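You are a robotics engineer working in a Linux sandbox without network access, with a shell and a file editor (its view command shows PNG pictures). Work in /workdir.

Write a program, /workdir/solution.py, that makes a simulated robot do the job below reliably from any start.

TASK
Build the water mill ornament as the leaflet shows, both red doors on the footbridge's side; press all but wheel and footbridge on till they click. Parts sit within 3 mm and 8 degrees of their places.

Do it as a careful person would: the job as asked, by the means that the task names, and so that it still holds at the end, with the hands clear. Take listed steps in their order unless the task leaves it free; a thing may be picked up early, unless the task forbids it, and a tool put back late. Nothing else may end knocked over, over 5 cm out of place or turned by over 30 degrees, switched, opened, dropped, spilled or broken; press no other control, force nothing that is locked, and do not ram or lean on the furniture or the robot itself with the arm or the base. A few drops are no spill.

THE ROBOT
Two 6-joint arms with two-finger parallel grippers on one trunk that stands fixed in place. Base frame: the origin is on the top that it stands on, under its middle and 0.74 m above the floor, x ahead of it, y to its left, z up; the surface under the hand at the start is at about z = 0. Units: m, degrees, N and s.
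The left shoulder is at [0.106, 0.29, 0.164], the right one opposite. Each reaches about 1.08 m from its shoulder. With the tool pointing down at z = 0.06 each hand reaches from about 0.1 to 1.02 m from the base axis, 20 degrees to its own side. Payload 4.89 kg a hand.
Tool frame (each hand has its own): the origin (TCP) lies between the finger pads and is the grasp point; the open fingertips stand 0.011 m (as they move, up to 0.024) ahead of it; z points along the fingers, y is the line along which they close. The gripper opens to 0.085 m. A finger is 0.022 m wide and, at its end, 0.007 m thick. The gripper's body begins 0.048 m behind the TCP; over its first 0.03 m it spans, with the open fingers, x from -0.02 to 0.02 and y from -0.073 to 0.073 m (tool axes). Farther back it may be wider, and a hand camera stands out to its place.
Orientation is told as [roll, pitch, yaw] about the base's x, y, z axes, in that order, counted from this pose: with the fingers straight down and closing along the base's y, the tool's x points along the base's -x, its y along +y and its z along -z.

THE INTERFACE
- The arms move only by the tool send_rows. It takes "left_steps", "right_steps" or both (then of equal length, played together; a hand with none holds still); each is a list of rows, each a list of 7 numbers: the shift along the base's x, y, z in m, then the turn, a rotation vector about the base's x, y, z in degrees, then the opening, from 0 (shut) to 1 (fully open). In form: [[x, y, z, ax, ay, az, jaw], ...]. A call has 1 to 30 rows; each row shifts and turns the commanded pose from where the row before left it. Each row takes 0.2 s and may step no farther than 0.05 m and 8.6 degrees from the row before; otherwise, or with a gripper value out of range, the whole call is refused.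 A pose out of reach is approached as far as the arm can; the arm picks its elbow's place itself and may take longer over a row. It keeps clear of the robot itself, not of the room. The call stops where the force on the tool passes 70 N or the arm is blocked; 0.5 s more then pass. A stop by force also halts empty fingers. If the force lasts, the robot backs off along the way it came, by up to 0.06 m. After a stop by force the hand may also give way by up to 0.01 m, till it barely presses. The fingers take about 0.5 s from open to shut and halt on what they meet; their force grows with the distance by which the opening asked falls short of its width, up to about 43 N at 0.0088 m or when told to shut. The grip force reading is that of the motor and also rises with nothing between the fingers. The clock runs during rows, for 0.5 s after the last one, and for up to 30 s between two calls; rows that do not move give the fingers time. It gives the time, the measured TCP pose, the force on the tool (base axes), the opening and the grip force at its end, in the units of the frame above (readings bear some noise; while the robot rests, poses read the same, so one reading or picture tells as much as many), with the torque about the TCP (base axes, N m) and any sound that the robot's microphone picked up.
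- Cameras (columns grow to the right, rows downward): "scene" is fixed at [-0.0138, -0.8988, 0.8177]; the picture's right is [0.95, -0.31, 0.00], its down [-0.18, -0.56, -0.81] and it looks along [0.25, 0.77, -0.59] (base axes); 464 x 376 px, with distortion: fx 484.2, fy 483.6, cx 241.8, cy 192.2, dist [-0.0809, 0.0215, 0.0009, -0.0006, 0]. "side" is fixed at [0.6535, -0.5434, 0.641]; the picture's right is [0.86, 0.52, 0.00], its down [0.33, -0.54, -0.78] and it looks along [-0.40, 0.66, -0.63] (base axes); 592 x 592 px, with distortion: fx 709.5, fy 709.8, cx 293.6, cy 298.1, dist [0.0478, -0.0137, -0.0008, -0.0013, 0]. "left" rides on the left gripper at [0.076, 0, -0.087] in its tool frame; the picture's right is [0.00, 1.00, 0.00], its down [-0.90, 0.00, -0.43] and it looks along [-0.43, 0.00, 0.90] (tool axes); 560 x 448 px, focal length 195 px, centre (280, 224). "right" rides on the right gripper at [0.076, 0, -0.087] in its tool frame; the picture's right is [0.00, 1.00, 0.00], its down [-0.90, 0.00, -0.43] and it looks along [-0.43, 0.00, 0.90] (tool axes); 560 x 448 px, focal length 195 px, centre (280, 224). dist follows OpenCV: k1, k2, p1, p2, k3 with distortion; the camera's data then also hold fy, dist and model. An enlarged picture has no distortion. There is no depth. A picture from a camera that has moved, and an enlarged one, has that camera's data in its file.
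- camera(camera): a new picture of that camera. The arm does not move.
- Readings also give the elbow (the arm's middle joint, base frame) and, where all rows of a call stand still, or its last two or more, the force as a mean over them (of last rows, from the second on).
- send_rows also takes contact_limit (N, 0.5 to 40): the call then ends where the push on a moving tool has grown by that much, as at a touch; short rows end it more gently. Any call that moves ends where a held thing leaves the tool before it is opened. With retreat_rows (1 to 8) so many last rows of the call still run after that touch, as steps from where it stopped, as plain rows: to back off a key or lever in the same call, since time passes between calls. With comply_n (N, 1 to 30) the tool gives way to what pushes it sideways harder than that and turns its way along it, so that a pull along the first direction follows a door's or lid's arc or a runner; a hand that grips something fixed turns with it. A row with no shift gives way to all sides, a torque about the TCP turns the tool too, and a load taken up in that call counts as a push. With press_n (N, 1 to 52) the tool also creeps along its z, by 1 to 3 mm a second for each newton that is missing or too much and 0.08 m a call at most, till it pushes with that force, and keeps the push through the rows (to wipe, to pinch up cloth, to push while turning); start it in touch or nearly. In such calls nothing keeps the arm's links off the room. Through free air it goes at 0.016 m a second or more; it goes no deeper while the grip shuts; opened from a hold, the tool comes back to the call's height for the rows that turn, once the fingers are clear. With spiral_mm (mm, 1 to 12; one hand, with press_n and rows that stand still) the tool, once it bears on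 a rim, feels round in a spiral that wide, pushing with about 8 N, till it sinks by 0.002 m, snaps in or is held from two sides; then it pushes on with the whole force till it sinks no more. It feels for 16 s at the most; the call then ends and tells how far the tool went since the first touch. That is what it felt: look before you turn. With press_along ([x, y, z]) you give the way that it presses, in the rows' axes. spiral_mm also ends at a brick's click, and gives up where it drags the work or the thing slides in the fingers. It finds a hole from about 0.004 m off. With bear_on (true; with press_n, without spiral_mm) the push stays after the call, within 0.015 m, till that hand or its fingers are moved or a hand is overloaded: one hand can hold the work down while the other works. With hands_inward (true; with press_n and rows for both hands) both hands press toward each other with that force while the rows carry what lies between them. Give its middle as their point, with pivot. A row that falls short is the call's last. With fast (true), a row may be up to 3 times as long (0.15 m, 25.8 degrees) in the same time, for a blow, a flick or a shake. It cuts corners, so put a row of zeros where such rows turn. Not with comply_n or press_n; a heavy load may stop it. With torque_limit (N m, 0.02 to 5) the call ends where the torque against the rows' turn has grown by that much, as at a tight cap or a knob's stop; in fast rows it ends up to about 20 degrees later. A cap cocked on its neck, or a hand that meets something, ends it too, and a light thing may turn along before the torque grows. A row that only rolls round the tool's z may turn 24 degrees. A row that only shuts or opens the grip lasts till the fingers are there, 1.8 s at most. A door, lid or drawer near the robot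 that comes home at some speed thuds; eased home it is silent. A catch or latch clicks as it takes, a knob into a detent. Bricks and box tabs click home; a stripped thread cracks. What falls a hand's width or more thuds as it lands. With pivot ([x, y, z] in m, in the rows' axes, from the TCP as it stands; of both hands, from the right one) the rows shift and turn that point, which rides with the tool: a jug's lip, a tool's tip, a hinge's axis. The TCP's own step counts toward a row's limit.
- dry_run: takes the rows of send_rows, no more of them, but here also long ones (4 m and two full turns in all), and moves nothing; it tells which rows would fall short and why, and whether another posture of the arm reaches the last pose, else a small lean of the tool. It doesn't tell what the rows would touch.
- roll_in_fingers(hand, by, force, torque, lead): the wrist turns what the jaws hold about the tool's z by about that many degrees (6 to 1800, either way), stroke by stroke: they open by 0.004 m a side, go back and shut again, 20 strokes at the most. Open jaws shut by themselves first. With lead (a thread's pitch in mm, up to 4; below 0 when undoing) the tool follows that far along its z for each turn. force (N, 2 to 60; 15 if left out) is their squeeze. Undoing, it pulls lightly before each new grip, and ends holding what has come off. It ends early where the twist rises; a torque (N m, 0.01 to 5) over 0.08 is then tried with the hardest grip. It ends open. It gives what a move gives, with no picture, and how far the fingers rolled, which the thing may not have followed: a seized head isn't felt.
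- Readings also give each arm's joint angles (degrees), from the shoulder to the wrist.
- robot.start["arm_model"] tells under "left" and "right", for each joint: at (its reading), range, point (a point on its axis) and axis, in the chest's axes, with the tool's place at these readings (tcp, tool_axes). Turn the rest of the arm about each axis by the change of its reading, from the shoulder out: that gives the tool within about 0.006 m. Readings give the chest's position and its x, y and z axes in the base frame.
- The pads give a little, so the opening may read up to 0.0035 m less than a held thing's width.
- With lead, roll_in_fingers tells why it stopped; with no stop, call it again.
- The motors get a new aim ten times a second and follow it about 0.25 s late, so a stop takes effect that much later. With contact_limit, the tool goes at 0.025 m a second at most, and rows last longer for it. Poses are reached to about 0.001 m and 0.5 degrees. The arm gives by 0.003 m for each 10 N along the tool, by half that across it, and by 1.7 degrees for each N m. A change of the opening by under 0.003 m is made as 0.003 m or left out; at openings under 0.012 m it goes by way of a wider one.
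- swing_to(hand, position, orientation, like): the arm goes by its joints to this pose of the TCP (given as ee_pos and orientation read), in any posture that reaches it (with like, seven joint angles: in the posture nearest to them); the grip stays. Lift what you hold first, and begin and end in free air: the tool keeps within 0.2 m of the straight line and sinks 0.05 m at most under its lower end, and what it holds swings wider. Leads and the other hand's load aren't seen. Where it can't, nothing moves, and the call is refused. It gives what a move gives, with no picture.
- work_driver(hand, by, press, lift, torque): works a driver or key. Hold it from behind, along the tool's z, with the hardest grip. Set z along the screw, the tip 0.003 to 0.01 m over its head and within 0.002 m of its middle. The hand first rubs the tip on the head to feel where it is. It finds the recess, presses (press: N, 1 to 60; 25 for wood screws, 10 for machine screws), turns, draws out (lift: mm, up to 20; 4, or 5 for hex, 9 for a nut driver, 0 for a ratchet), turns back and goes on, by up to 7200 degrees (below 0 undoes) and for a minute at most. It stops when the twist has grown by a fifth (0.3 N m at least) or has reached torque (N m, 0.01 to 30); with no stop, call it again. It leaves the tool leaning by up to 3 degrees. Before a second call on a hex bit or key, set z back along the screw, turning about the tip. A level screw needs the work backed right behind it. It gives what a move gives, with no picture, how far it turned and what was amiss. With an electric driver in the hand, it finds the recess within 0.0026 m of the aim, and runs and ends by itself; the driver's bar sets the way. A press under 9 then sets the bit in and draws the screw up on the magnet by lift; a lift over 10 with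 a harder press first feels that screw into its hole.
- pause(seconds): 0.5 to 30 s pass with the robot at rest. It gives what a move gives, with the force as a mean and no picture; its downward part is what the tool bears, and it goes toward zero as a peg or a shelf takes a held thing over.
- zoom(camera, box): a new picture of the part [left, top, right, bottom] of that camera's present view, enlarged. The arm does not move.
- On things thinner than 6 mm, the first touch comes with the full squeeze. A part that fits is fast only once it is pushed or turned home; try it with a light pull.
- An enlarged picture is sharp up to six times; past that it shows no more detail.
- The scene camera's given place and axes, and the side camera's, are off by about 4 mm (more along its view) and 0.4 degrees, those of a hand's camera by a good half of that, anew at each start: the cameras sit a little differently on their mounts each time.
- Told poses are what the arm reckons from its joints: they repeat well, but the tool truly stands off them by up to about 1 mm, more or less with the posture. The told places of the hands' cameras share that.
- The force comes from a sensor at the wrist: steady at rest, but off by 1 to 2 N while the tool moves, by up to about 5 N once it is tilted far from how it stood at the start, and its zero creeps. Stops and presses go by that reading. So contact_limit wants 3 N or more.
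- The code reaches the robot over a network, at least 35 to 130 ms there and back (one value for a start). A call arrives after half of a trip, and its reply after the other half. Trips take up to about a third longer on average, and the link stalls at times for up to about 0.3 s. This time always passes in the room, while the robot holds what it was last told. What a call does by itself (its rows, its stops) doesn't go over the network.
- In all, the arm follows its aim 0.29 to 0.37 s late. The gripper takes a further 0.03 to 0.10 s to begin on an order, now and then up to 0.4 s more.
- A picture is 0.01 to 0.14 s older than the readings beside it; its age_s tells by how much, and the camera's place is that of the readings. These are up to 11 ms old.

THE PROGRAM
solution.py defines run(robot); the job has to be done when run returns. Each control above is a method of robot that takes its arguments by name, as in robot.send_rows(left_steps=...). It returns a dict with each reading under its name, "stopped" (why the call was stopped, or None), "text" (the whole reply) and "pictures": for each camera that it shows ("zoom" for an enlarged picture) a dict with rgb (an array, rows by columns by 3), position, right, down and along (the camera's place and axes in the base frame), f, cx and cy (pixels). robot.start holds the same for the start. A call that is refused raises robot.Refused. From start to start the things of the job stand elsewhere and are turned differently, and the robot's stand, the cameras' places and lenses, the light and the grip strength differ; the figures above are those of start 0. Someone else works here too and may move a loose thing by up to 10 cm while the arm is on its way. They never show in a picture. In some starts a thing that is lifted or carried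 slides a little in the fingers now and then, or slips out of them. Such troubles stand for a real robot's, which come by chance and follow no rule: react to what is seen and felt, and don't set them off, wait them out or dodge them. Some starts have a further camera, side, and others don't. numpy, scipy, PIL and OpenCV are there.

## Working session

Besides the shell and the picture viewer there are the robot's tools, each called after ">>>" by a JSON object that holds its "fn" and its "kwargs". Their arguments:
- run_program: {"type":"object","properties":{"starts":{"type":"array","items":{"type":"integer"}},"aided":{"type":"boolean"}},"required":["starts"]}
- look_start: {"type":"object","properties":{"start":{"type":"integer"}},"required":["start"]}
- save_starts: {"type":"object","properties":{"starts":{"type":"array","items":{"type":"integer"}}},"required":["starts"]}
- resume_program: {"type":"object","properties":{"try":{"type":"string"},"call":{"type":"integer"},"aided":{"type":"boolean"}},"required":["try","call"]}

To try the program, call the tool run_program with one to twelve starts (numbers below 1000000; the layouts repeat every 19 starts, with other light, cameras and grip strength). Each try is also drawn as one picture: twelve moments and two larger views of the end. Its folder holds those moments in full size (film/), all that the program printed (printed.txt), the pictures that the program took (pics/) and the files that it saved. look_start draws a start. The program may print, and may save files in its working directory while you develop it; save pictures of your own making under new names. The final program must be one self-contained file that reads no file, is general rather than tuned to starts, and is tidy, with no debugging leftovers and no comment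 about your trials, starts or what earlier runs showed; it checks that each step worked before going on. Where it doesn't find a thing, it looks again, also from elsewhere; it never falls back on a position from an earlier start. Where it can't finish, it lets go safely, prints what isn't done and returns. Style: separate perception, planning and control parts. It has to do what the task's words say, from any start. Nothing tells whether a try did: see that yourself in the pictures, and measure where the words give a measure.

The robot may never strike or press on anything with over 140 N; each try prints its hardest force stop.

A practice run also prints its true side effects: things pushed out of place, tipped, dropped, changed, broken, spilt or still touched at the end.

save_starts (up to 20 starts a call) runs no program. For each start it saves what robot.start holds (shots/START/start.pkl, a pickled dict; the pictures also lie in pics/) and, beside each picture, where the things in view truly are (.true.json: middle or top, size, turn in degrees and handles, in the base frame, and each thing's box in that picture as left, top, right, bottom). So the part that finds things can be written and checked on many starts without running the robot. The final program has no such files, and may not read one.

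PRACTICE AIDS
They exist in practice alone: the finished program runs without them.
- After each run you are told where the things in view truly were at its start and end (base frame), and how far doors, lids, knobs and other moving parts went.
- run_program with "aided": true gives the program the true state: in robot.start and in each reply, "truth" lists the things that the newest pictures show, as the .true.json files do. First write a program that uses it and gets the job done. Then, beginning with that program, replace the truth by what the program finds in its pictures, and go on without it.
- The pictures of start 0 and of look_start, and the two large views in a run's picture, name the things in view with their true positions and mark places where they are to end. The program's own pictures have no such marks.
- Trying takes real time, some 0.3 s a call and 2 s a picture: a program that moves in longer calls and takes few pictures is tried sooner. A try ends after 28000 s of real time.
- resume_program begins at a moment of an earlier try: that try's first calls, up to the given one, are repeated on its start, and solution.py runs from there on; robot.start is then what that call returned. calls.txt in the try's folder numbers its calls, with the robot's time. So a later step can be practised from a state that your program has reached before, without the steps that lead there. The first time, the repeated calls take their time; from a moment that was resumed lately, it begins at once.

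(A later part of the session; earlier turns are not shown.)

```bash
cd /workdir; cat src/55_plan.py
```

```text
# ---------------------------------------------------------------------------
# Planning: grips, places to put things, viewpoints and paths
# ---------------------------------------------------------------------------

HANDS = ("right", "left")
PARKED = {"left": Pose((0.42, 0.31, 0.6), DOWN), "right": Pose((0.42, -0.31, 0.6), DOWN)}
LOOKOUT, STANDOFF, HOVER = 0.38, 0.07, 0.036
COMFORT, LIMB_RADIUS, HEADROOM = 4 * MM, 0.056, 0.015
BARRED = 1e6
PATIENCE = 20000  # tool poses that one search may test

# `tool` is the tool's pose in the part's frame while the part is at `start`; `width` and `gap` are in mm.
Grip = collections.namedtuple("Grip", "cost start tool width gap")
Move = collections.namedtuple("Move", "cost hand part grip goal")


@functools.lru_cache(maxsize=None)
def parked_arm(hand):
    """Bodies that stand for an arm while it waits."""
    places = np.vstack([ARM_FOOT * [1, -1 if hand == "left" else 1, 0], solve_arm(hand, PARKED[hand])[1]]) / MM
    cube = np.array(list(itertools.product((-55, 55), repeat=3)))
    links = [Solid(np.vstack([a + cube, b + cube])) for a, b in zip(places, places[1:])]
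    return [(Shape(links, spacing=12.0), Pose()), (hand_shape(85), PARKED[hand])]


@functools.lru_cache(maxsize=None)
def pad_places(pinch):
    """Every way to lay the pads on a pinch: tool axes, fingertips' middle, cost, and a label for near-equal ways."""
    ranges, closing = np.array([pinch.x, pinch.y, pinch.z], float), np.eye(3)[pinch.axis]
    half = np.diff(ranges)[:, 0] / 2 * (1 - closing)
    patch = np.unique(list(itertools.product(*np.linspace(-half, half, 15).T)), axis=0)
    rows = []
    for number, spin in enumerate(turns(closing, 48)):
        along = spin @ np.roll(closing, 1)
        across = np.cross(closing, along)
        u, w = patch @ across, patch @ along
        sides = 2.0 * np.arange(-int(u.max() / 2) - 3, int(u.max() / 2) + 4)
        side, depth = (grid.reshape(-1, 1) for grid in np.meshgrid(sides, np.arange(w.min() + 2, w.max() + 12, 0.5)))
        touched = (np.abs(u - side) < 9.5) & (w < depth - 1.5) & (w > depth - 36)
        share = touched / np.maximum(touched.sum(1, keepdims=True), 1)
        mean_u, mean_w = share @ u, share @ w
        span = np.sqrt(12 * np.maximum(share @ (u * u + w * w) - mean_u ** 2 - mean_w ** 2, 0))
        side, depth = side[:, 0], depth[:, 0]
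        cost = 20 / (span + 0.1) + 0.05 * np.abs(mean_u - side) + 0.04 * np.hypot(mean_u, mean_w) + 0.015 * (depth - w.min())
        label = (number * 40 + np.rint(side / 6) + 20) * 40 + np.rint(depth / 4) + 20
        tips = (ranges.mean(1) + side[:, None] * across + depth[:, None] * along) * MM
        axes = np.broadcast_to(np.c_[across, closing, along], (len(tips), 3, 3))
        rows.append([column[span > 3.5] for column in (axes, tips, cost + pinch.cost, label)])
    return [np.concatenate(column) for column in zip(*rows)]


def levelled(part, pose):
    """Equal poses of a round part in which its pinches lie level; the pose itself for other parts."""
    if part.axle is None:
        return [pose]
    up = pose.R[2]
    if abs(up @ part.axle) > 0.85:
        return [pose @ Pose(R=spin) for spin in part.spins]
    x = unit(np.cross(part.axle, up))
    return [pose @ Pose(R=np.c_[x, np.cross(EZ, x), EZ] if part.axle is EZ else np.c_[x, EY, np.cross(x, EY)])]


def grips_between(part, start, goal, seating):
    """Grips that keep the fingers off the floor and the hand steep enough at both poses, best first."""
    grips = []
    for pinch, pose in itertools.product(part.pinches, levelled(part, start)):
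        axes, tips, cost, labels = pad_places(pinch)
        width = float(np.diff((pinch.x, pinch.y, pinch.z)[pinch.axis])[0])
        for end, seated in ((pose, False), (goal, seating)):
            rise = end.R[2] @ axes
            lean = np.degrees(np.arccos(np.clip(-rise[:, 2], -1, 1)))
            height = (tips @ end.R[2] - (part.shape.corners @ end.R[2]).min()) / MM
            height -= np.abs(rise[:, :2]) @ [11, width / 2 + 12]
            cost = cost + (lean / (14 if seated else 35)) ** 2 + BARRED * ((lean > 61) | (height < 1.1))
            cost = cost + (0.25 * np.maximum(5 - height, 0) if seated else 0.15 * np.maximum(2.5 - height, 0))
        order = np.flatnonzero(cost < 16)
        order = order[np.argsort(cost[order])]
        for k in order[np.unique(labels[order], return_index=True)[1]]:
            tool = Pose(tips[k], axes[k]).backed(fingertip(width * MM))
            grips += [Grip(cost[k] + extra, pose, tool @ Pose(R=flip), width, gap)
                      for flip in turns(EZ, 2) for gap, extra in ((5, 0.0), (2.5, 0.7))]
    return sorted(grips, key=first)[:1500]


def has_slack(hand, tool):
    """Whether the arm is short enough of its limits to come and go there."""
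    arms = [solve_arm(hand, pose) for pose in (tool, Pose((*tool.p[:2], max(tool.p[2], 0.24)), tool.R))]
    return all(arm is not None and 22 < arm[0][2] < 156 and abs(arm[0][5]) < 170 for arm in arms)


def level_way(start, goal):
    """Level poses on the board, evenly spaced from the start's place and heading to the goal's."""
    yaw = heading(start.R[:, 0])
    sweep = (heading(goal.R[:, 0]) - yaw + 180) % 360 - 180
    return [Pose((*(start.p + share * (goal.p - start.p))[:2], BOARD_TOP), turn(EZ, yaw + share * sweep))
            for share in np.linspace(0, 1, 7)]


class Planner:
    """Chooses among the ways to do a thing in the scene as it is known."""

    def __init__(self, scene):
        self.scene = scene
        self.hand = HANDS[0]
        self.mishaps = []
        self.patience = PATIENCE

    def reaches(self, hand, tool, bodies, berth=0.045):
        """Whether the arm can take this pose with its links clear of everything and its hand clear of the other arm."""
        arm = solve_arm(hand, tool)
        if arm is None or arm[1][3:, 2].min() < LIMB_RADIUS + 0.02:
            return False
        idle = parked_arm(HANDS[hand == HANDS[0]])
        limbs = np.vstack([points_along(a, b, 0.03) for a, b in zip(arm[1][2:], arm[1][3:])] + [arm[1][3:]])
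        return (all(shape.distance(pose.inverse()(limbs), LIMB_RADIUS) >= LIMB_RADIUS for shape, pose in bodies + idle)
                and separation(hand_shape(85), tool, idle, berth) >= berth)

    def strain(self, hand, tool, shut, wide, bodies):
        """The cost of working at a tool pose, with the fingers between two openings (mm)."""
        self.patience -= 1
        shut, wide = hand_shape(round(shut)), hand_shape(round(wide))
        tests = ((wide, tool), (shut, tool), (wide, tool.backed(STANDOFF / 2)), (wide, tool.backed(STANDOFF)))
        if not has_slack(hand, tool) or any(clearance(*test, bodies, 1 * MM) < 0.8 * MM for test in tests):
            return BARRED
        if not all(has_slack(hand, pose) and self.reaches(hand, pose, bodies) for pose in (tool, tool.backed(STANDOFF))):
            return BARRED
        room = clearance(wide, tool.shifted(COMFORT * EZ), bodies, COMFORT)
        repeats = sum(hand == other and np.all(np.less(tool.gap(pose), (0.02, 20))) for other, pose in self.mishaps)
        return 0.9 * (COMFORT - room) / MM + 2.5 * repeats

    def grip_strain(self, hand, grip, pose, bodies):
        return self.strain(hand, pose @ grip.tool, grip.width, grip.width + 2 * grip.gap, bodies)

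    def has_room(self, part, grip, tool):
        """Whether the hand, with the part sitting in it as it now does, fits at this pose."""
        hand = hand_shape(round(grip.width + 2 * grip.gap))
        return solve_arm(self.hand, tool) is not None and clearance(hand, tool, self.scene.bodies(part), MM) > -0.5 * MM

    def best_move(self, part, grips, goals, bodies, picks, onward=lambda goal: True):
        """The cheapest way to take a part with one of the grips to one of the goals; `picks` keeps what is tested."""
        best = Move(BARRED, None, part, None, None)
        for grip, hand in itertools.product(grips, sorted(HANDS, key=lambda hand: hand != self.hand)):
            if grip.cost > best.cost - 0.6 or self.patience < 0:
                break
            cost = grip.cost + (0 if hand == self.hand else 4)
            if cost < best.cost and (hand, id(grip)) not in picks:
                own = clearance(hand_shape(round(grip.width + 2)), grip.start @ grip.tool, [(part.shape, grip.start)], MM)
                picks[hand, id(grip)] = self.grip_strain(hand, grip, grip.start, bodies) if own > 0.6 * MM else BARRED
            cost += picks.get((hand, id(grip)), BARRED)
            for swivel, goal in sorted(((grip.start.gap(goal)[1] / 400, goal) for goal in goals if cost < best.cost), key=first):
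                if cost + swivel < best.cost:
                    total = cost + swivel + self.grip_strain(hand, grip, goal, bodies)
                    if total < best.cost and onward(goal):
                        best = Move(total, hand, part, grip, goal)
        return best if best.hand else None

    def free_spots(self, part, start, bodies, count=4):
        """Points on the board with room round them, best first."""
        grid = np.array(list(itertools.product(np.arange(-0.26, 0.261, 0.02), np.arange(-0.1, 0.101, 0.02), [0.015])))
        points = self.scene.board(grid)
        room = np.min([shape.distances(pose.inverse()(points)) for shape, pose in bodies if shape is not BOARD], 0)
        away = np.linalg.norm(points - start.p, axis=1) + 2 * np.abs(grid[:, 0])
        cost = np.where(room > part.shape.radius + 0.008, away - 12 * np.minimum(room, part.shape.radius + 0.05), BARRED)
        spots = []
        while len(spots) < count and cost.min() < BARRED:
            spots.append(points[cost.argmin()])
            cost[np.linalg.norm(points - spots[-1], axis=1) < 0.06] = BARRED
        return spots

    def put_aside(self, part, start, bodies, rests, onward=lambda goal: True, keep_off=()):
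        """A move that leaves the part at a free spot, in the first of these attitudes that works."""
        for rest in rests:
            attitude = levelled(part, Pose(R=rest))[0]
            options, picks = grips_between(part, start, attitude, False), {}
            for spot in self.free_spots(part, start, bodies + list(keep_off)) if options else ():
                goals = [self.scene.set_down(part, spin @ attitude.R, spot) for spin in turns(EZ, 12)]
                move = self.best_move(part, options, goals, bodies, picks, functools.cache(onward))
                if move:
                    return move
        return None

    def route(self, part, start, bodies, stops, limit=9):
        """The first move of a way to the part's seat that sets it down so many times in between."""
        if stops == 0:
            seats = [self.scene.seat(part) @ Pose(R=same) for same in part.same]
            grips = [grip for grip in grips_between(part, start, seats[0], True) if grip.cost < limit]
            return self.best_move(part, grips, seats, bodies, {})
        return self.put_aside(part, start, bodies, part.rests[:1] if stops == 1 and part is not WHEEL else part.rests,
                              lambda goal: self.route(part, goal, bodies, stops - 1))

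    def afresh(self, search, *arguments, **options):
        self.patience = PATIENCE
        return search(*arguments, **options)

    def next_move(self, part):
        """The next move towards seating a part; it may be one that takes a neighbour out of the way."""
        start, seat, bodies = self.scene.poses[part], self.scene.seat(part), self.scene.bodies(part)
        loose = [other for other in self.scene.loose_parts() if other is not part]
        places = [seat(part.shape.middle)]
        covered = separation(part.shape, seat, [(other.shape, self.scene.poses[other]) for other in loose], 3 * MM) < 3 * MM
        if not covered and self.afresh(self.route, part, seat, bodies, 0, 16):
            places.append(start(part.shape.middle))
            for stops, limit in ((0, 9), (1, 9), (2, 9), (0, 16)):
                move = self.afresh(self.route, part, start, bodies, stops, limit)
                if move:
                    return move
        nearness = lambda other: other.shape.distances(self.scene.poses[other].inverse()(places)).min()
        for other in sorted(loose, key=nearness)[:3]:
            move = nearness(other) < 0.07 and self.clear_away(other, [(other.shape, self.scene.poses[other])])
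            if move:
                return move
        raise Setback(f"no way to take the {part.name}")

    def clear_away(self, part, keep_off):
        return self.afresh(self.put_aside, part, self.scene.poses[part], self.scene.bodies(part), part.rests, keep_off=keep_off)

    def way_down(self, load):
        """Where the part in the hand can be left."""
        part, grip = load.part, load.grip._replace(tool=load.held.inverse())
        rests = sorted([grip.start.R] + part.rests, key=lambda rest: angle_between(rest[2], grip.start.R[2]))
        bodies = self.scene.bodies(part)
        for rest, spot in itertools.product(rests, self.free_spots(part, grip.start, bodies)):
            goals = [self.scene.set_down(part, spin @ rest, spot) for spin in turns(EZ, 12)]
            cost, goal = min(((self.grip_strain(self.hand, grip, goal, bodies), goal) for goal in goals), key=first)
            if cost < BARRED:
                return goal
        raise Setback(f"nowhere to put the {part.name} down")

    def pressing_pose(self, part):
        """The hand, and its pose with the fingertips on the seated part."""
        push, pose, options = part.push, self.scene.poses[part], []
        for hand, yaw, pitch in itertools.product(HANDS, push.headings, (0, 7, -7, 14, -14, 21, -21)):
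            tool = Pose(pose(np.multiply(push.point, MM)), tool_turn(heading(pose.R[:, 0]) + yaw, pitch))
            tool = tool.backed(fingertip(push.opening * MM))
            cost = (pitch / 10) ** 2 + (0 if hand == self.hand else 4) + abs(lean_and_yaw(tool.R)[1]) / 200
            options.append((cost, hand, tool))
        best = (BARRED, None, None)
        for cost, hand, tool in sorted(options, key=first):
            if cost < best[0]:
                cost += self.strain(hand, tool, push.opening, push.opening, self.scene.bodies(part))
                best = min(best, (cost, hand, tool), key=first)
        if best[1] is None:
            raise Setback(f"no way to press the {part.name}")
        return best[1:]

    def base_is_borne(self, pose, margin):
        """Whether the board lies under every point at which the base is pressed."""
        points = [(0, 0, 0)] + [part.seat for part in STEPS if part.push and part not in self.scene.clicked]
        return self.scene.board_margin(pose(np.multiply(points, MM))).min() > margin

    def base_move(self):
        """A low slide that brings the base onto the board, or a move that clears its way."""
        start, fixed = self.scene.poses[BASE], self.scene.bodies(BASE, *STEPS)
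        loose = self.scene.loose_parts()
        things = [(part.shape, self.scene.poses[part]) for part in loose] + [body for body in fixed if body[0] is not BOARD]
        points = [pose(shape.skin[::3]) for shape, pose in things]
        points = [np.vstack([own[own[:, 2] < 0.08], [9, 9, 0]]) * [1, 1, 0] for own in points]
        firsts, points = np.cumsum([0] + [len(own) for own in points[:-1]]), np.vstack(points)
        rim = ConvexHull(BASE.shape.corners[:, :2]).equations
        gaps = lambda pose: np.minimum.reduceat((pose.inverse()(points)[:, :2] @ rim[:, :2].T + rim[:, 2]).max(1), firsts)
        tight, options = np.minimum(gaps(level_way(start, start)[0]) - 1 * MM, 6 * MM), []
        for x, y, yaw in itertools.product(np.arange(-0.15, 0.181, 0.01), np.arange(-0.12, 0.121, 0.02), range(-90, 91, 10)):
            goal = Pose(start.p + (x, y, 0), turn(EZ, heading(start.R[:, 0]) + yaw))
            if self.base_is_borne(goal, 0.018):
                way = level_way(start, goal)[1:]
                room = np.array([gaps(pose) for pose in way])
                blocked = (room.min(0) < tight) | (room[-1] < 10 * MM)
                if not blocked[len(loose):].any():
                    crowding = np.clip(0.03 - room[-1], 0, 0.02).sum()
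                    options.append((np.hypot(x, y) + abs(yaw) / 1200 + 0.08 * blocked.sum() + crowding, way, blocked))
        for _, way, blocked in sorted(options, key=first)[:40]:
            if blocked.any():
                move = self.clear_away(loose[blocked.argmax()], [(BASE.shape, pose) for pose in way])
            else:
                grips = grips_between(BASE, start, way[-1], True)
                move = self.afresh(self.best_move, BASE, grips, way[-1:], self.scene.bodies(BASE), {})
            if move:
                return move
        raise Setback("no way to bring the base onto the board")

    def viewpoint(self, mount, tool, part, bearing):
        """A tool pose from which the camera sees the part from above and about that bearing."""
        pose, bodies = self.scene.poses[part], self.scene.bodies(part)
        middle, options = pose(part.shape.middle), []
        for off, out, up in itertools.product((0, 20, -20, 40, -40, 70, -70), (0.13, 0.08), (0.25, 0.3)):
            eye = middle + turn(EZ, bearing + off) @ EX * out + up * EZ
            hidden = 1 - in_sight(pose(part.shape.swatches.points[::20]) + MM * EZ, eye, bodies).mean()
            for R in (tool_turn(yaw) for yaw in range(0, 360, 30)):
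                view = Pose(eye - R @ mount.p, R)
                x, y, z = (view @ mount).inverse()(middle)
                if abs(x / z) < 0.9 and -0.8 < y / z < 0.05:
                    cost = abs(off) / 25 - 25 * (out - up) + 8 * hidden + tool.gap(view)[1] / 150
                    options.append((cost, view))
        return next((view for _, view in sorted(options, key=first) if self.is_free(view)), None)

    def round_views(self, mount, point):
        """Upright tool poses, a quarter turn apart, that have the camera nearly over the point."""
        tools = []
        for yaw in (0, 90, 180, -90):
            options = [Pose(point + height * EZ + R @ (0.05 * EX - mount.p * [1, 1, 0]), R) for height in np.arange(0.13, 0.3, 0.03)
                       for R in (tool_turn(yaw), tool_turn(yaw + 20), tool_turn(yaw - 20))]
            tools += itertools.islice(filter(self.is_free, options), 1)
        return tools

    def is_free(self, tool):
        """Whether the working hand has ample room at this pose."""
        bodies = self.scene.bodies()
        return (has_slack(self.hand, tool) and self.reaches(self.hand, tool, bodies)
                and clearance(hand_shape(85), tool, bodies, HEADROOM) >= HEADROOM
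                and not any(hand == self.hand and tool.gap(pose)[0] < 0.03 for hand, pose in self.mishaps))

    def crossing(self, start, goal, opening_mm, load):
        """Poses from above the start to above the goal that clear the tallest part and everything else."""
        bodies = self.scene.bodies(load and load.part)
        riders = [(hand_shape(opening_mm), Pose())] + ([(load.part.shape, load.held)] if load else [])
        tallest = max([0.08] + [pose(shape.corners)[:, 2].max() for shape, pose in self.scene.parts(load and load.part)])
        tallest += 0.02 if load else 0.0
        lowest = lambda tool: min((tool @ at)(shape.corners)[:, 2].min() for shape, at in riders)
        clear = lambda tool: all(clearance(shape, tool @ at, bodies, HEADROOM) > 0.008 for shape, at in riders)
        centre = self.scene.board.p
        for height in np.arange(0.1, 0.42, 0.02):
            ends = [Pose((*end.p[:2], max(height, end.p[2])), end.R) for end in (start, goal)]
            detours = [[]] + [[Pose((*centre[:2], height + 0.03), tool_turn(lean_and_yaw(end.R)[1])) for end in ends]]
            for via in detours if min(map(lowest, ends)) > tallest + HEADROOM else ():
                path = path_through(self.hand, [ends[0]] + via + [ends[1]])
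                if path and min(map(lowest, path)) > tallest + HEADROOM and all(map(clear, path[1:-1])):
                    if all(self.reaches(self.hand, tool, bodies, HEADROOM) for tool in path[1:-1]):
                        return path
        raise Setback("no clear path")
```

```bash
cd /workdir; cat src/70_control.py src/75_eyes.py
```

```text
# ---------------------------------------------------------------------------
# Control: the arms
# ---------------------------------------------------------------------------

FULL_OPENING = 85.3
STILL = np.zeros(6)

# The part in the hand; `held` is its pose in the tool's frame.
Load = collections.namedtuple("Load", "part grip held")


class Rig:
    """The robot, its latest readings, and how many clicks it has heard."""

    def __init__(self, robot):
        self.robot, self.readings, self.clicks = robot, dict(robot.start), 0

    def call(self, control, **arguments):
        try:
            reply = getattr(self.robot, control)(**arguments)
        except self.robot.Refused as refusal:
            raise Setback(f"{control} was refused: {refusal}") from refusal
        self.readings.update(reply)
        self.clicks += any(line.startswith("heard") and "snap" in line for line in reply["text"].splitlines())
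        return reply


class Arm:
    """One arm with its gripper and its camera."""

    def __init__(self, rig, hand):
        self.rig, self.hand, self.jaw = rig, hand, 1.0
        self.lens = rig.robot.start["pictures"][hand]
        self.mount = Pose(self.pose.inverse()(self.lens["position"]), CAMERA_AXES)
        self.tint, self.calibrated = None, False

    @property
    def pose(self):
        turned = Rotation.from_euler("xyz", self.rig.readings[f"{self.hand}_orientation"], degrees=True)
        return Pose(self.rig.readings[f"{self.hand}_ee_pos"], turned.as_matrix() @ DOWN)

    @property
    def opening_mm(self):
        return round(self.rig.readings[f"{self.hand}_opening"] / MM)

    def play(self, steps, **options):
        """Plays steps (shift and turn). Returns why they were cut short, if they were."""
        rows = [[float(x) for x in (*step, self.jaw)] for step in steps]
        for start in range(0, len(rows), 30):
            stopped = self.rig.call("send_rows", **{f"{self.hand}_steps": rows[start:start + 30]}, **options)["stopped"]
            if stopped:
                return stopped
        return None

    def follow(self, goals, step, turn_step, **options):
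        path = path_through(self.hand, [self.pose, *goals], step, turn_step)
        if path is None:
            raise Setback("a pose is out of reach")
        steps = [np.r_[b.p - a.p, Rotation.from_matrix(b.R @ a.R.T).as_rotvec(degrees=True)] for a, b in zip(path, path[1:])]
        return self.play(steps + [STILL], **options)

    def move(self, *goals, step=0.04):
        """Goes through free air."""
        stopped = self.follow(goals, step, 7.5)
        distance, angle = self.pose.gap(goals[-1])
        if stopped or distance > 5 * MM or angle > 3:
            raise Setback(f"the {self.hand} hand did not get there: {stopped or 'it fell short'}")

    def feel_to(self, goal, step=0.004, limit=4.0):
        """Goes slowly until it is there or has been stopped twice in one place. Returns whether it was stopped."""
        for _ in range(8):
            before = self.pose
            stopped = self.follow([goal], step, 2.0, contact_limit=limit)
            if self.pose.gap(before)[0] < 0.8 * MM or (not stopped and self.pose.gap(goal)[0] < 1.5 * MM):
                break
            step = min(step, 0.002)
        return bool(stopped)

    def trim(self, goal):
        """Takes out what the arm stands off a pose sideways."""
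        for _ in range(3):
            if np.linalg.norm((goal.p - self.pose.p)[:2]) > 0.3 * MM:
                self.move(goal)

    def set_opening(self, opening_mm):
        self.jaw = min(opening_mm / FULL_OPENING, 1.0)
        self.play([STILL] * 3)

    def press(self, forces, enough, **options):
        """Bears straight down on what the hand touches, with one force after another until it is enough."""
        bear = functools.partial(self.play, [STILL] * 4, press_along=[0, 0, -1])
        if not enough():
            for force in forces:
                bear(press_n=force, **(options or {"comply_n": 3}))
                if enough():
                    break
            bear(press_n=2, comply_n=2)

    def whole_picture(self):
        return self.rig.call("camera", camera=self.hand)["pictures"][self.hand]

    def picture_of(self, points, margin, tiles=1):
        """A picture enlarged to just take in the points, put together from tiles by tiles pieces."""
        size, local = np.array(self.lens["rgb"].shape[1::-1], float), (self.pose @ self.mount).inverse()(points)
        scale = self.lens["f"] / np.maximum(local[:, 2:], 0.02)
        low = np.clip(((local[:, :2] - margin) * scale).min(0) + size / 2, 0, size)
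        high = np.clip(((local[:, :2] + margin) * scale).max(0) + size / 2, 0, size)
        span = size * np.clip(((high - low) / size).max(), 1 / 6, 1)
        corner = np.clip((low + high - span) / 2, 0, size - span)
        boxes = [[(np.tile(corner, 2) + np.tile(span / tiles, 2) * (i, j, i + 1, j + 1)).tolist() for i in range(tiles)]
                 for j in range(tiles)]
        pieces = [[self.rig.call("zoom", camera=self.hand, box=box)["pictures"]["zoom"] for box in row] for row in boxes]
        return {**pieces[0][0], "rgb": np.vstack([np.hstack([piece["rgb"] for piece in row]) for row in pieces])}


class Mover:
    """Takes the working hand from place to place, with its load, while the other waits."""

    def __init__(self, robot, planner):
        self.rig, self.planner, self.load = Rig(robot), planner, None
        self.arms = {hand: Arm(self.rig, hand) for hand in HANDS}

    @property
    def arm(self):
        return self.arms[self.planner.hand]

    def park(self, hand):
        """Takes a hand back from the window sill by feel, and then up."""
        arm = self.arms[hand]
        if arm.pose.p[2] < PARKED[hand].p[2] - 0.01:
            for _ in range(3):
                if not arm.feel_to(Pose((PARKED[hand].p[0], *arm.pose.p[1:]), arm.pose.R), limit=8):
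                    break
                arm.feel_to(arm.pose.shifted((0.003, 0, 0.015)), limit=8)
        arm.move(Pose((*arm.pose.p[:2], max(arm.pose.p[2], LOOKOUT)), arm.pose.R), PARKED[hand])

    def change_hands(self, hand):
        self.travel(PARKED[self.planner.hand])
        self.planner.hand = hand

    def travel(self, goal):
        """Goes up, across, and by feel down to the goal."""
        path = self.planner.crossing(self.arm.pose, goal, self.arm.opening_mm, self.load)
        self.arm.move(path[0], *path, step=0.03 if self.load else 0.04)
        if path[-1].p[2] > goal.p[2] + MM:
            self.reach(goal)

    def reach(self, goal):
        """Goes by feel to a pose that should be free."""
        self.arm.feel_to(goal, limit=8)
        if self.arm.pose.gap(goal)[0] > 3 * MM:
            self.note_mishap(goal)
            raise Setback("something is in the way")

    def note_mishap(self, tool):
        self.planner.mishaps.append((self.planner.hand, tool))
# ---------------------------------------------------------------------------
# Control: looking
# ---------------------------------------------------------------------------


class Eyes:
    """Brings the working hand's camera where it can see, and keeps the scene up to date."""

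    def __init__(self, mover):
        self.mover, self.planner, self.scene = mover, mover.planner, mover.planner.scene
        self.lookouts = itertools.cycle([(0.34, 0.0), (0.3, 0.1), (0.3, -0.1), (0.42, 0.0)])

    def view_of(self, picture):
        arm, load = self.mover.arm, self.mover.load
        screens = [(gripper_shape(arm.opening_mm), arm.pose)] + ([(load.part.shape, arm.pose @ load.held)] if load else [])
        return View(picture, arm.pose, arm.mount, arm.tint, screens)

    def look_at(self, part, pose, margin=0.015):
        picture = self.mover.arm.picture_of(pose(part.shape.corners), margin)
        return self.view_of(picture).among(self.scene.parts(part))

    def first_look(self):
        """Finds what stays put: the board, the leaflet and the clutter beside them."""
        for hand in HANDS[::-1]:
            self.mover.park(hand)
        self.mover.arm.move(Pose((*next(self.lookouts), LOOKOUT), DOWN))
        view = self.take_tint()
        board = find_board(view)
        leaflet = find_leaflet(view, board)
        if leaflet is None:
            raise Setback("the leaflet is not in sight")
        self.scene.board, self.scene.leaflet, self.scene.clutter = board, leaflet, find_clutter(view, board)

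    def take_tint(self):
        view = self.view_of(self.mover.arm.whole_picture())
        view.tint = self.mover.arm.tint = find_tint(view)
        return view

    def overview(self, aside=0.0):
        centre = self.scene.board.p + aside * EY
        self.mover.travel(Pose(centre + (0.01, 0, LOOKOUT), DOWN))
        if self.mover.arm.tint is None:
            self.take_tint()
        area = centre + list(itertools.product((-0.26, 0.2), (-0.34, 0.34), [0]))
        return self.view_of(self.mover.arm.picture_of(area, 0.0, tiles=2))

    def survey(self):
        """Checks on every part, and looks for the missing ones from further places."""
        load = self.mover.load
        sought = [part for part in [BASE, WHEEL_REST] + STEPS if not (load and part is load.part)]
        for aside in (0.0, 0.17, -0.17):
            view = self.overview(aside)
            revise(self.scene, view, sought[:1])
            if BASE in self.scene.poses and not self.mover.arm.calibrated and not load:
                self.calibrate()
                view.camera = view.tool @ self.mover.arm.mount
            if not aside:
                refit_fixtures(self.scene, view)
            revise(self.scene, view, sought[1:])
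            if all(part in self.scene.poses for part in sought):
                return

    def calibrate(self):
        """Finds the camera's true place on the hand from views of the base all round."""
        arm, pose, views = self.mover.arm, self.scene.poses[BASE], []
        for tool in self.planner.round_views(arm.mount, pose.p):
            self.mover.travel(tool)
            views.append(self.view_of(arm.picture_of(pose(BASE.shape.corners), 0.01)))
        if len(views) < 3:
            raise Setback("no room to look at the base from all round")
        arm.mount, pose, arm.calibrated = mount_from_base(self.scene, views, arm.mount)
        self.scene.place(BASE, pose, exact=True)

    def use(self, hand):
        """Makes that hand the working one."""
        if hand != self.planner.hand:
            self.mover.change_hands(hand)
            if not self.mover.arm.calibrated:
                self.survey()

    def inspect(self, part):
        """Finds exactly how a part lies, from two close views or as many as it takes."""
        known, views = self.scene.poses[part], []
        axis = known.R[:, 0] if abs(known.R[2, 0]) < 0.7 else known.R[:, 2]
        for bearing in (40, 220, 130, 310):
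            tool = self.planner.viewpoint(self.mover.arm.mount, self.mover.arm.pose, part, heading(axis) + bearing)
            if tool:
                self.mover.travel(tool)
                views.append(self.look_at(part, known))
            if tool and len(views) > 1:
                pose, sure = identify(part, views, self.scene)
                if pose is None:
                    break
                if sure:
                    return self.scene.place(part, pose, exact=True)
        self.scene.forget(part)
        raise Setback(f"the {part.name} is not as it seemed")

    def pinpoint(self, part, pose):
        """The part's pose as the hand sees it from where it is now."""
        found = pinpoint(part, pose, self.look_at(part, pose))
        if found is None:
            self.scene.forget(part)
            raise Setback(f"the {part.name} is no longer where it was")
        return found

    def check_surroundings(self):
        """Makes sure that nothing in sight has left its place, perhaps for one in the hand's way."""
        view = self.view_of(self.mover.arm.whole_picture())
        for part, pose in self.scene.poses.items():
            if part not in self.scene.built and has_gone(part, pose, view):
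                self.scene.forget(part)
                raise Setback(f"the {part.name} has been moved")

    def check_load(self):
        """Makes sure that the part is still in the hand, and notes how it sits there."""
        arm, load = self.mover.arm, self.mover.load
        view = self.look_at(load.part, arm.pose @ load.held)
        view.screens = view.screens[:1]
        self.mover.load = load._replace(held=place_in_hand(*load, view))
```

```bash
cd /workdir; cat src/80_hands.py src/85_job.py; cat dev/log.py dev/mk.sh
```

```text
# ---------------------------------------------------------------------------
# Control: handling
# ---------------------------------------------------------------------------

ENTERED = 2.8 * MM
PRESS_TO_ENTER, PRESS_IN_HAND, PRESS_FROM_ABOVE = (5, 6, 6, 7), (10, 16, 22), (15, 25, 35, 45, 52)


class Hands:
    """Takes parts up, sets them down, puts them on their pegs and presses them home."""

    def __init__(self, eyes):
        self.eyes, self.mover, self.planner, self.scene = eyes, eyes.mover, eyes.planner, eyes.scene

    @property
    def arm(self):
        return self.mover.arm

    def carry_out(self, move):
        self.grasp(move.part, move.grip)
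        if move.part is BASE:
            self.slide_base(move.goal)
        elif move.goal.gap(self.scene.seat(move.part))[0] < MM:
            self.insert(self.scene.poses[BASE].inverse() @ move.goal)
        else:
            self.set_down(move.goal)

    def grasp(self, part, grip):
        self.arm.set_opening(grip.width + 2 * grip.gap)
        self.mover.travel((grip.start @ grip.tool).backed(STANDOFF))
        self.eyes.check_surroundings()
        pose = self.eyes.pinpoint(part, grip.start)
        tool = pose @ grip.tool
        self.arm.move(tool.backed(STANDOFF))
        if self.arm.feel_to(tool.backed(0.012)) or self.arm.feel_to(tool, step=0.002):
            self.arm.move(self.arm.pose.backed(0.7 * MM))
        if self.arm.pose.gap(tool)[0] < 3.5 * MM:
            self.arm.set_opening(0)
            self.mover.load = Load(part, grip, as_gripped(grip, self.arm.pose.inverse() @ pose))
        self.scene.forget(part)
        if not self.holds():
            self.mover.note_mishap(tool)
            self.let_go(grip)
            raise Setback(f"the {part.name} was not caught")

    def holds(self):
        load = self.mover.load
        return load is not None and -5 <= self.arm.opening_mm - load.grip.width <= 2

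    def let_go(self, grip):
        self.mover.load = None
        self.arm.set_opening(grip.width + 2 * grip.gap)
        self.withdraw()

    def withdraw(self):
        self.mover.reach(self.arm.pose.backed(STANDOFF))

    def hover(self, goal):
        """Brings the load over a pose and checks how it sits in the hand."""
        self.arm.move(self.arm.pose.shifted(0.02 * EZ), step=0.005)
        self.mover.travel((goal @ self.mover.load.held.inverse()).shifted(HOVER * EZ))
        if not self.holds():
            raise Setback(f"the {self.mover.load.part.name} slipped from the fingers")
        self.eyes.check_surroundings()
        self.eyes.check_load()

    def lower(self, goal, above):
        """Lowers the load by feel, from that far right above a pose. Returns the tool's pose for it."""
        part, grip, held = self.mover.load
        tool = goal @ held.inverse()
        if not self.planner.has_room(part, grip, tool):
            raise Setback(f"the {part.name} sits badly in the fingers")
        self.arm.move(tool.shifted(HOVER * EZ))
        if not self.arm.feel_to(tool.shifted(above * EZ)):
            self.arm.trim(tool.shifted(above * EZ))
            self.arm.feel_to(tool.shifted(-3 * MM * EZ), step=0.001, limit=3.5)
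        return tool

    def set_down(self, goal):
        part, grip, _ = self.mover.load
        self.hover(goal)
        tool = self.lower(goal, 4 * MM)
        if self.arm.pose.p[2] > tool.p[2] + 7 * MM:
            self.mover.note_mishap(tool)
            raise Setback(f"something lies where the {part.name} was to go")
        self.scene.place(part, goal)
        self.let_go(grip)

    def insert(self, seat):
        """Puts the load on its seat (given in the base's frame) and presses as hard as the grip allows."""
        part, grip, _ = self.mover.load
        clicks = self.mover.rig.clicks
        clicked = lambda: part.push and self.mover.rig.clicks > clicks
        for searching in (False, True, True):
            self.hover(self.scene.poses[BASE] @ seat)
            base = self.eyes.pinpoint(BASE, self.scene.lying_flat(self.scene.poses[BASE]))
            self.scene.place(BASE, base, exact=True)
            tool = self.lower(base @ seat, (part.lead + 2.5) * MM)
            height = lambda: self.arm.pose.p[2] - tool.p[2]
            entered = lambda: height() < ENTERED or clicked()
            if height() < (part.lead + 4) * MM:
                self.arm.press(PRESS_TO_ENTER, entered)
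                if searching:
                    self.arm.press([8], entered, spiral_mm=2.5)
                if part.push:
                    self.arm.press(PRESS_IN_HAND, lambda: clicked() or height() < -2 * MM)
            if entered():
                break
        else:
            self.mover.note_mishap(tool)
            raise Setback(f"the {part.name} does not go onto its seat")
        if clicked():
            self.scene.clicked.add(part)
        self.scene.place(part, self.scene.poses[BASE] @ seat)
        self.let_go(grip)

    def press_home(self, part):
        """Presses a seated part with the fingertips until it clicks."""
        self.eyes.use(self.planner.pressing_pose(part)[0])
        _, tool = self.planner.pressing_pose(part)
        pose, clicks = self.scene.poses[part], self.mover.rig.clicks
        self.arm.set_opening(part.push.opening)
        self.mover.travel(tool.backed(STANDOFF))
        tool = tool.shifted(self.eyes.pinpoint(part, pose).p - pose.p)
        self.arm.move(tool.backed(STANDOFF))
        self.mover.reach(tool.backed(6 * MM))
        if self.arm.feel_to(tool.shifted(-4 * MM * EZ), step=0.001):
            self.arm.press(PRESS_FROM_ABOVE, lambda: self.mover.rig.clicks > clicks or self.arm.pose.gap(tool)[0] > 6 * MM)
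        if self.mover.rig.clicks > clicks:
            self.scene.clicked.add(part)
        self.withdraw()
        if part not in self.scene.clicked:
            self.mover.note_mishap(tool)
            raise Setback(f"the {part.name} did not click")

    def slide_base(self, goal):
        """Takes the base, barely lifted, to the goal or as far as it goes freely."""
        _, grip, held = self.mover.load
        way = [pose @ held.inverse() for pose in level_way(self.arm.pose @ held, goal)]
        try:
            self.arm.move(way[0].shifted(4 * MM * EZ), step=0.001)
            for tool in way[1:]:
                if self.arm.feel_to(tool.shifted(4 * MM * EZ), limit=12):
                    break
        finally:
            self.arm.feel_to(self.arm.pose.shifted(-6 * MM * EZ), step=0.001, limit=12)
            self.let_go(grip)

    def empty(self):
        """Frees the hand after a setback."""
        if self.holds():
            self.eyes.survey()
        if self.holds():
            self.eyes.check_load()
            self.set_down(self.planner.way_down(self.mover.load))
        self.mover.load = None

    def give_up(self):
        """Lowers whatever is still held until it rests, and lets go of it."""
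        if self.holds():
            self.arm.feel_to(Pose((*self.arm.pose.p[:2], 0.0), self.arm.pose.R))
            self.let_go(self.mover.load.grip)
# ---------------------------------------------------------------------------
# The job
# ---------------------------------------------------------------------------

MOVES_PER_STEP, SETBACKS_PER_STEP = 8, 10


class Builder:
    """Works through the leaflet's steps in their order."""

    def __init__(self, robot):
        self.scene = Scene()
        self.planner = Planner(self.scene)
        self.mover = Mover(robot, self.planner)
        self.eyes = Eyes(self.mover)
        self.hands = Hands(self.eyes)

    @property
    def left_to_do(self):
        return [part for part in STEPS if part not in self.scene.built]

    def build(self):
        setbacks = collections.Counter()
        while max(setbacks.values(), default=0) < SETBACKS_PER_STEP:
            try:
                if self.take_step():
                    return
            except Setback as setback:
                print(f"Setback: {setback}.")
                setbacks[len(self.scene.built)] += 1
                self.scene.exact.clear()

    def take_step(self):
        """Looks round and does the next thing. Returns whether the ornament is finished."""
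        if self.scene.board is None:
            self.eyes.first_look()
        self.hands.empty()
        self.eyes.survey()
        if BASE not in self.scene.exact:
            self.eyes.inspect(BASE)
        if not self.left_to_do:
            return self.check_loose_parts()
        if self.planner.base_is_borne(self.scene.poses[BASE], 5 * MM):
            self.scene.place(BASE, self.scene.lying_flat(self.scene.poses[BASE]), exact=True)
            self.build_in(self.left_to_do[0])
        else:
            self.make_move(self.planner.base_move)
        return False

    def make_move(self, plan):
        """Plans until the part to be moved is known exactly and the right hand is at work, then moves it."""
        for _ in range(MOVES_PER_STEP):
            move = plan()
            if move.part not in self.scene.exact:
                self.eyes.inspect(move.part)
            elif move.hand != self.planner.hand:
                self.eyes.use(move.hand)
            else:
                return self.hands.carry_out(move)
        raise Setback("the plan does not settle")

    def build_in(self, part):
        for _ in range(MOVES_PER_STEP):
            if part not in self.scene.clicked:
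                self.eyes.inspect(part)
                if not self.scene.is_seated(part):
                    self.make_move(lambda: self.planner.next_move(part))
                    continue
                if part.push:
                    self.hands.press_home(part)
            self.scene.built.append(part)
            print(f"The {part.name} is on.")
            return
        raise Setback(f"the {part.name} is still not in its place")

    def check_loose_parts(self):
        """The parts that do not click could have been jogged since they were put on."""
        for part in [part for part in STEPS if not part.push]:
            self.scene.built.remove(part)
            self.build_in(part)
        return True

    def finish(self):
        try:
            self.hands.give_up()
            if self.scene.board is not None:
                self.mover.travel(PARKED[self.planner.hand])
        except Setback as setback:
            print(f"Could not clear the hand: {setback}.")
        names = ", ".join(part.name for part in self.left_to_do)
        print(f"Not done: {names}." if names else "The water mill is built.")


def run(robot):
    builder = Builder(robot)
    try:
        builder.build()
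    finally:
        builder.finish()
import pickle, time, traceback
np.set_printoptions(suppress=True,linewidth=200,precision=2)
_LOG=open('log.txt','w'); _RIG=[None]; _N=[0]; _CALLS=[0]
_TN={'base':'ornament rock base','stone storey':'stone mill storey','timbered storey':'timbered mill storey','roof':'mill roof','wheel':'mill wheel','air stone':'air stone','green plant':'green plastic plant','red plant':'red plastic plant','wheel rest':'wooden wheel rest'}
def _log(*a):
    print('%d/%.0f'%(_CALLS[0],_RIG[0].readings['t']) if _RIG[0] else '',*a,file=_LOG,flush=True)
def _ps(P): return 'None' if P is None else '[%s|%s]'%(' '.join('%.1f'%x for x in P.p*1000),' '.join('%.1f'%x for x in Rotation.from_matrix(P.R).as_euler('xyz',degrees=True)))
def _d(A,B):
    if A is None or B is None: return 'None'
    return 'd[%s|%s]'%(' '.join('%.1f'%x for x in (B.p-A.p)*1000),' '.join('%.1f'%x for x in Rotation.from_matrix(B.R@A.R.T).as_rotvec(degrees=True)))
def _truth(part,P):
    t=[x for x in _RIG[0].readings.get('truth',[]) if x['name']==_TN.get(part.name,part.name)]
    if not t: return ''
    if P is None: return 'T%s'%t[0]['centre']
    return 'T-err%s tilt%s yaw%s'%(np.round((P(part.shape.middle)-t[0]['centre'])*1000,1),t[0]['tilt'],t[0]['yaw'])
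def _shape_name(s):
    for p in [BASE,WHEEL_REST]+STEPS:
        if p.shape is s: return p.name
    for k in range(87):
        if k in _OPEN and gripper_shape(k) is s: return k
_OPEN=set()
def _pack(x):
    if isinstance(x,View): return ('View',dict(jpg=cv2.imencode('.jpg',x.rgb[:,:,::-1],[cv2.IMWRITE_JPEG_QUALITY,97,cv2.IMWRITE_JPEG_SAMPLING_FACTOR,cv2.IMWRITE_JPEG_SAMPLING_FACTOR_444])[1],f=x.f,cx=x.centre[0]+.5,cy=x.centre[1]+.5,tool=_pack(x.tool),mount=_pack(x.tool.inverse()@x.camera),tint=x.tint,screens=[(_shape_name(s),_pack(P)) for s,P in x.screens]))
    if isinstance(x,Pose): return ('Pose',(x.p,x.R))
    if isinstance(x,Grip): return ('Grip',(x.cost,_pack(x.start),_pack(x.tool),x.width,x.gap))
    if isinstance(x,Part): return ('Part',x.name)
    if isinstance(x,Scene): return ('Scene',dict(board=_pack(x.board),leaflet=_pack(x.leaflet),clutter=[s.corners for s,_ in x.clutter],poses={p.name:_pack(P) for p,P in x.poses.items()},built=[p.name for p in x.built],clicked=[p.name for p in x.clicked]))
    if isinstance(x,(list,tuple)): return ('list',[_pack(y) for y in x])
    return ('raw',x)
def _record(name,tell):
    f=globals()[name]
    def g(*a):
        _N[0]+=1; n=_N[0]; args=_pack(a); t0=time.process_time(); before=[copy.copy(x.poses) for x in a if isinstance(x,Scene)]; r=None
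        try:
            r=f(*a); _log('#%d'%n,name,tell(r,*a,*before),'%.1fs'%(time.process_time()-t0)); return r
        finally: pickle.dump(dict(name=name,args=args,result=_pack(r),truth=_RIG[0].readings.get('truth')),open('r%03d_%s.pkl'%(n,name),'wb'))
    globals()[name]=g
def _tell_revise(r,sc,v,parts,before):
    return ' '.join('%s:%s%s %s'%(p.name,'moved ' if p in before else '',_ps(sc.poses.get(p)),_truth(p,sc.poses.get(p))) for p in parts if (p not in sc.poses or p not in before or (before[p] is not sc.poses[p] and p not in sc.built)))
def _q(part,P,views): return '' if P is None else 'sh%.2f ag%.2f'%(refine_pose(part.shape,P,views,freedom(.05,.05),(0.15,))[1],agreement(part.shape,P,views))
_record('revise',_tell_revise)
_record('mount_from_base',lambda r,sc,vs,m,b:'%s %s %s'%(_d(m,r[0]),_ps(r[1]),r[2]))
_record('identify',lambda r,p,vs,sc,b:'%s n%d %s sure=%s %s %s %s'%(p.name,len(vs),_ps(r[0]),r[1],_d(b[p],r[0]),_q(p,r[0],vs),_truth(p,r[0])))
_record('pinpoint',lambda r,p,P,v:'%s %s %s %s'%(p.name,_d(P,r),_q(p,r,[v]),_truth(p,r)))
_record('place_in_hand',lambda r,p,g,H,v:'%s %s %s %s'%(p.name,_d(v.tool@H,v.tool@r),_q(p,v.tool@r,[v]),_truth(p,v.tool@r)))
def _wrap(cls,name,before=None,after=None):
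    f=getattr(cls,name)
    def g(self,*a,**k):
        if before: before(self,*a,**k)
        t0=time.process_time(); r=f(self,*a,**k); self._dt=time.process_time()-t0
        if after: after(self,r,*a,**k)
        return r
    setattr(cls,name,g)
def _called(self,r,control,**k):
    _RIG[0]=self; _CALLS[0]+=1
    for h in HANDS: _OPEN.add(round(self.readings[h+'_opening']/MM))
    extra=[l for l in r['text'].split('\n') if l.startswith(('heard','the right tool','the left tool')) or 'short' in l or (l.startswith('stopped') and 'as much as was asked' not in l)]
    if extra: _log('   !',extra)
_wrap(Rig,'call',after=_called)
_F=lambda a:np.array(a.rig.readings[a.hand+'_contact_force'])
_wrap(Arm,'feel_to',after=lambda s,r,goal,**k:(r or np.linalg.norm(s.pose.p-goal.p)>0.0007 or k) and _log('   feel',r,'off',(s.pose.p-goal.p)*1000,'F',_F(s),k.get('step','')))
_wrap(Arm,'trim',after=lambda s,r,goal:_log('   trim',_d(goal,s.pose)))
_wrap(Arm,'press',before=lambda s,*a,**k:(setattr(s,'_p0',s.pose),setattr(s,'_c0',_CALLS[0])),after=lambda s,r,f,e,**k:s._c0!=_CALLS[0] and _log('   press',f,k or '','n%d'%(_CALLS[0]-s._c0-1),_d(s._p0,s.pose),'F',_F(s)))
_wrap(Arm,'set_opening',after=lambda s,r,o:o==0 and _log('   shut',s.rig.readings[s.hand+'_opening'],s.rig.readings[s.hand+'_finger_force'],'F',_F(s)))
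_lean=lambda T:angle_between(T.R[:,2],-EZ)
_wrap(Hands,'carry_out',before=lambda s,m:_log('MOVE',m.part.name,m.hand,'cost %.1f lean %.0f/%.0f w%.0f gap%.1f'%(m.cost,_lean(m.grip.start@m.grip.tool),_lean(m.goal@m.grip.tool),m.grip.width,m.grip.gap),'tip',m.grip.tool.backed(-fingertip(m.grip.width*MM)).p*1000,'to',_ps(m.goal)))
_wrap(Hands,'press_home',before=lambda s,p:_log('PRESS',p.name,'misfit',np.multiply(s.scene.misfit(p),(1000,1))))
_wrap(Scene,'is_seated',after=lambda s,r,p:s.misfit(p)[0]<0.02 and _log('   seated',r,_d(s.seat(p),s.poses[p])))
for _n in ('next_move','base_move','way_down'): _wrap(Planner,_n,after=lambda s,r,*a:s._dt>3 and _log('   plan %.1fs'%s._dt))
def _sb(self,*a):
    Exception.__init__(self,*a); _log('SETBACK',*a,'@',' < '.join(f.name for f in traceback.extract_stack()[-2:-7:-1]))
Setback.__init__=_sb
_run=run
def run(robot):
    try: _run(robot)
    finally: _log('END cpu %.0f'%time.process_time())
import threading, os, sys
def _watchdog():
    _log('WATCHDOG',' < '.join(f.name for f in traceback.extract_stack(sys._current_frames()[threading.main_thread().ident])[::-1][:10]))
    import ctypes; ctypes.pythonapi.PyThreadState_SetAsyncExc(ctypes.c_ulong(threading.main_thread().ident),ctypes.py_object(RuntimeError))
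_logged_run=run
def run(robot):
    t=threading.Timer(4200,_watchdog); t.daemon=True; t.start()
    try: _logged_run(robot)
    finally: t.cancel()
#!/bin/bash
cd /workdir; python3 - "$@" <<'P'
import glob,sys
parts=[open(f).read().rstrip('\n') for f in sorted(glob.glob('src/[0-9]*.py'))+sys.argv[1:]]
open('solution.py','w').write(parts[0]+'\n\n'+'\n\n\n'.join(parts[1:])+'\n')
P
python3 -c "import solution"
```

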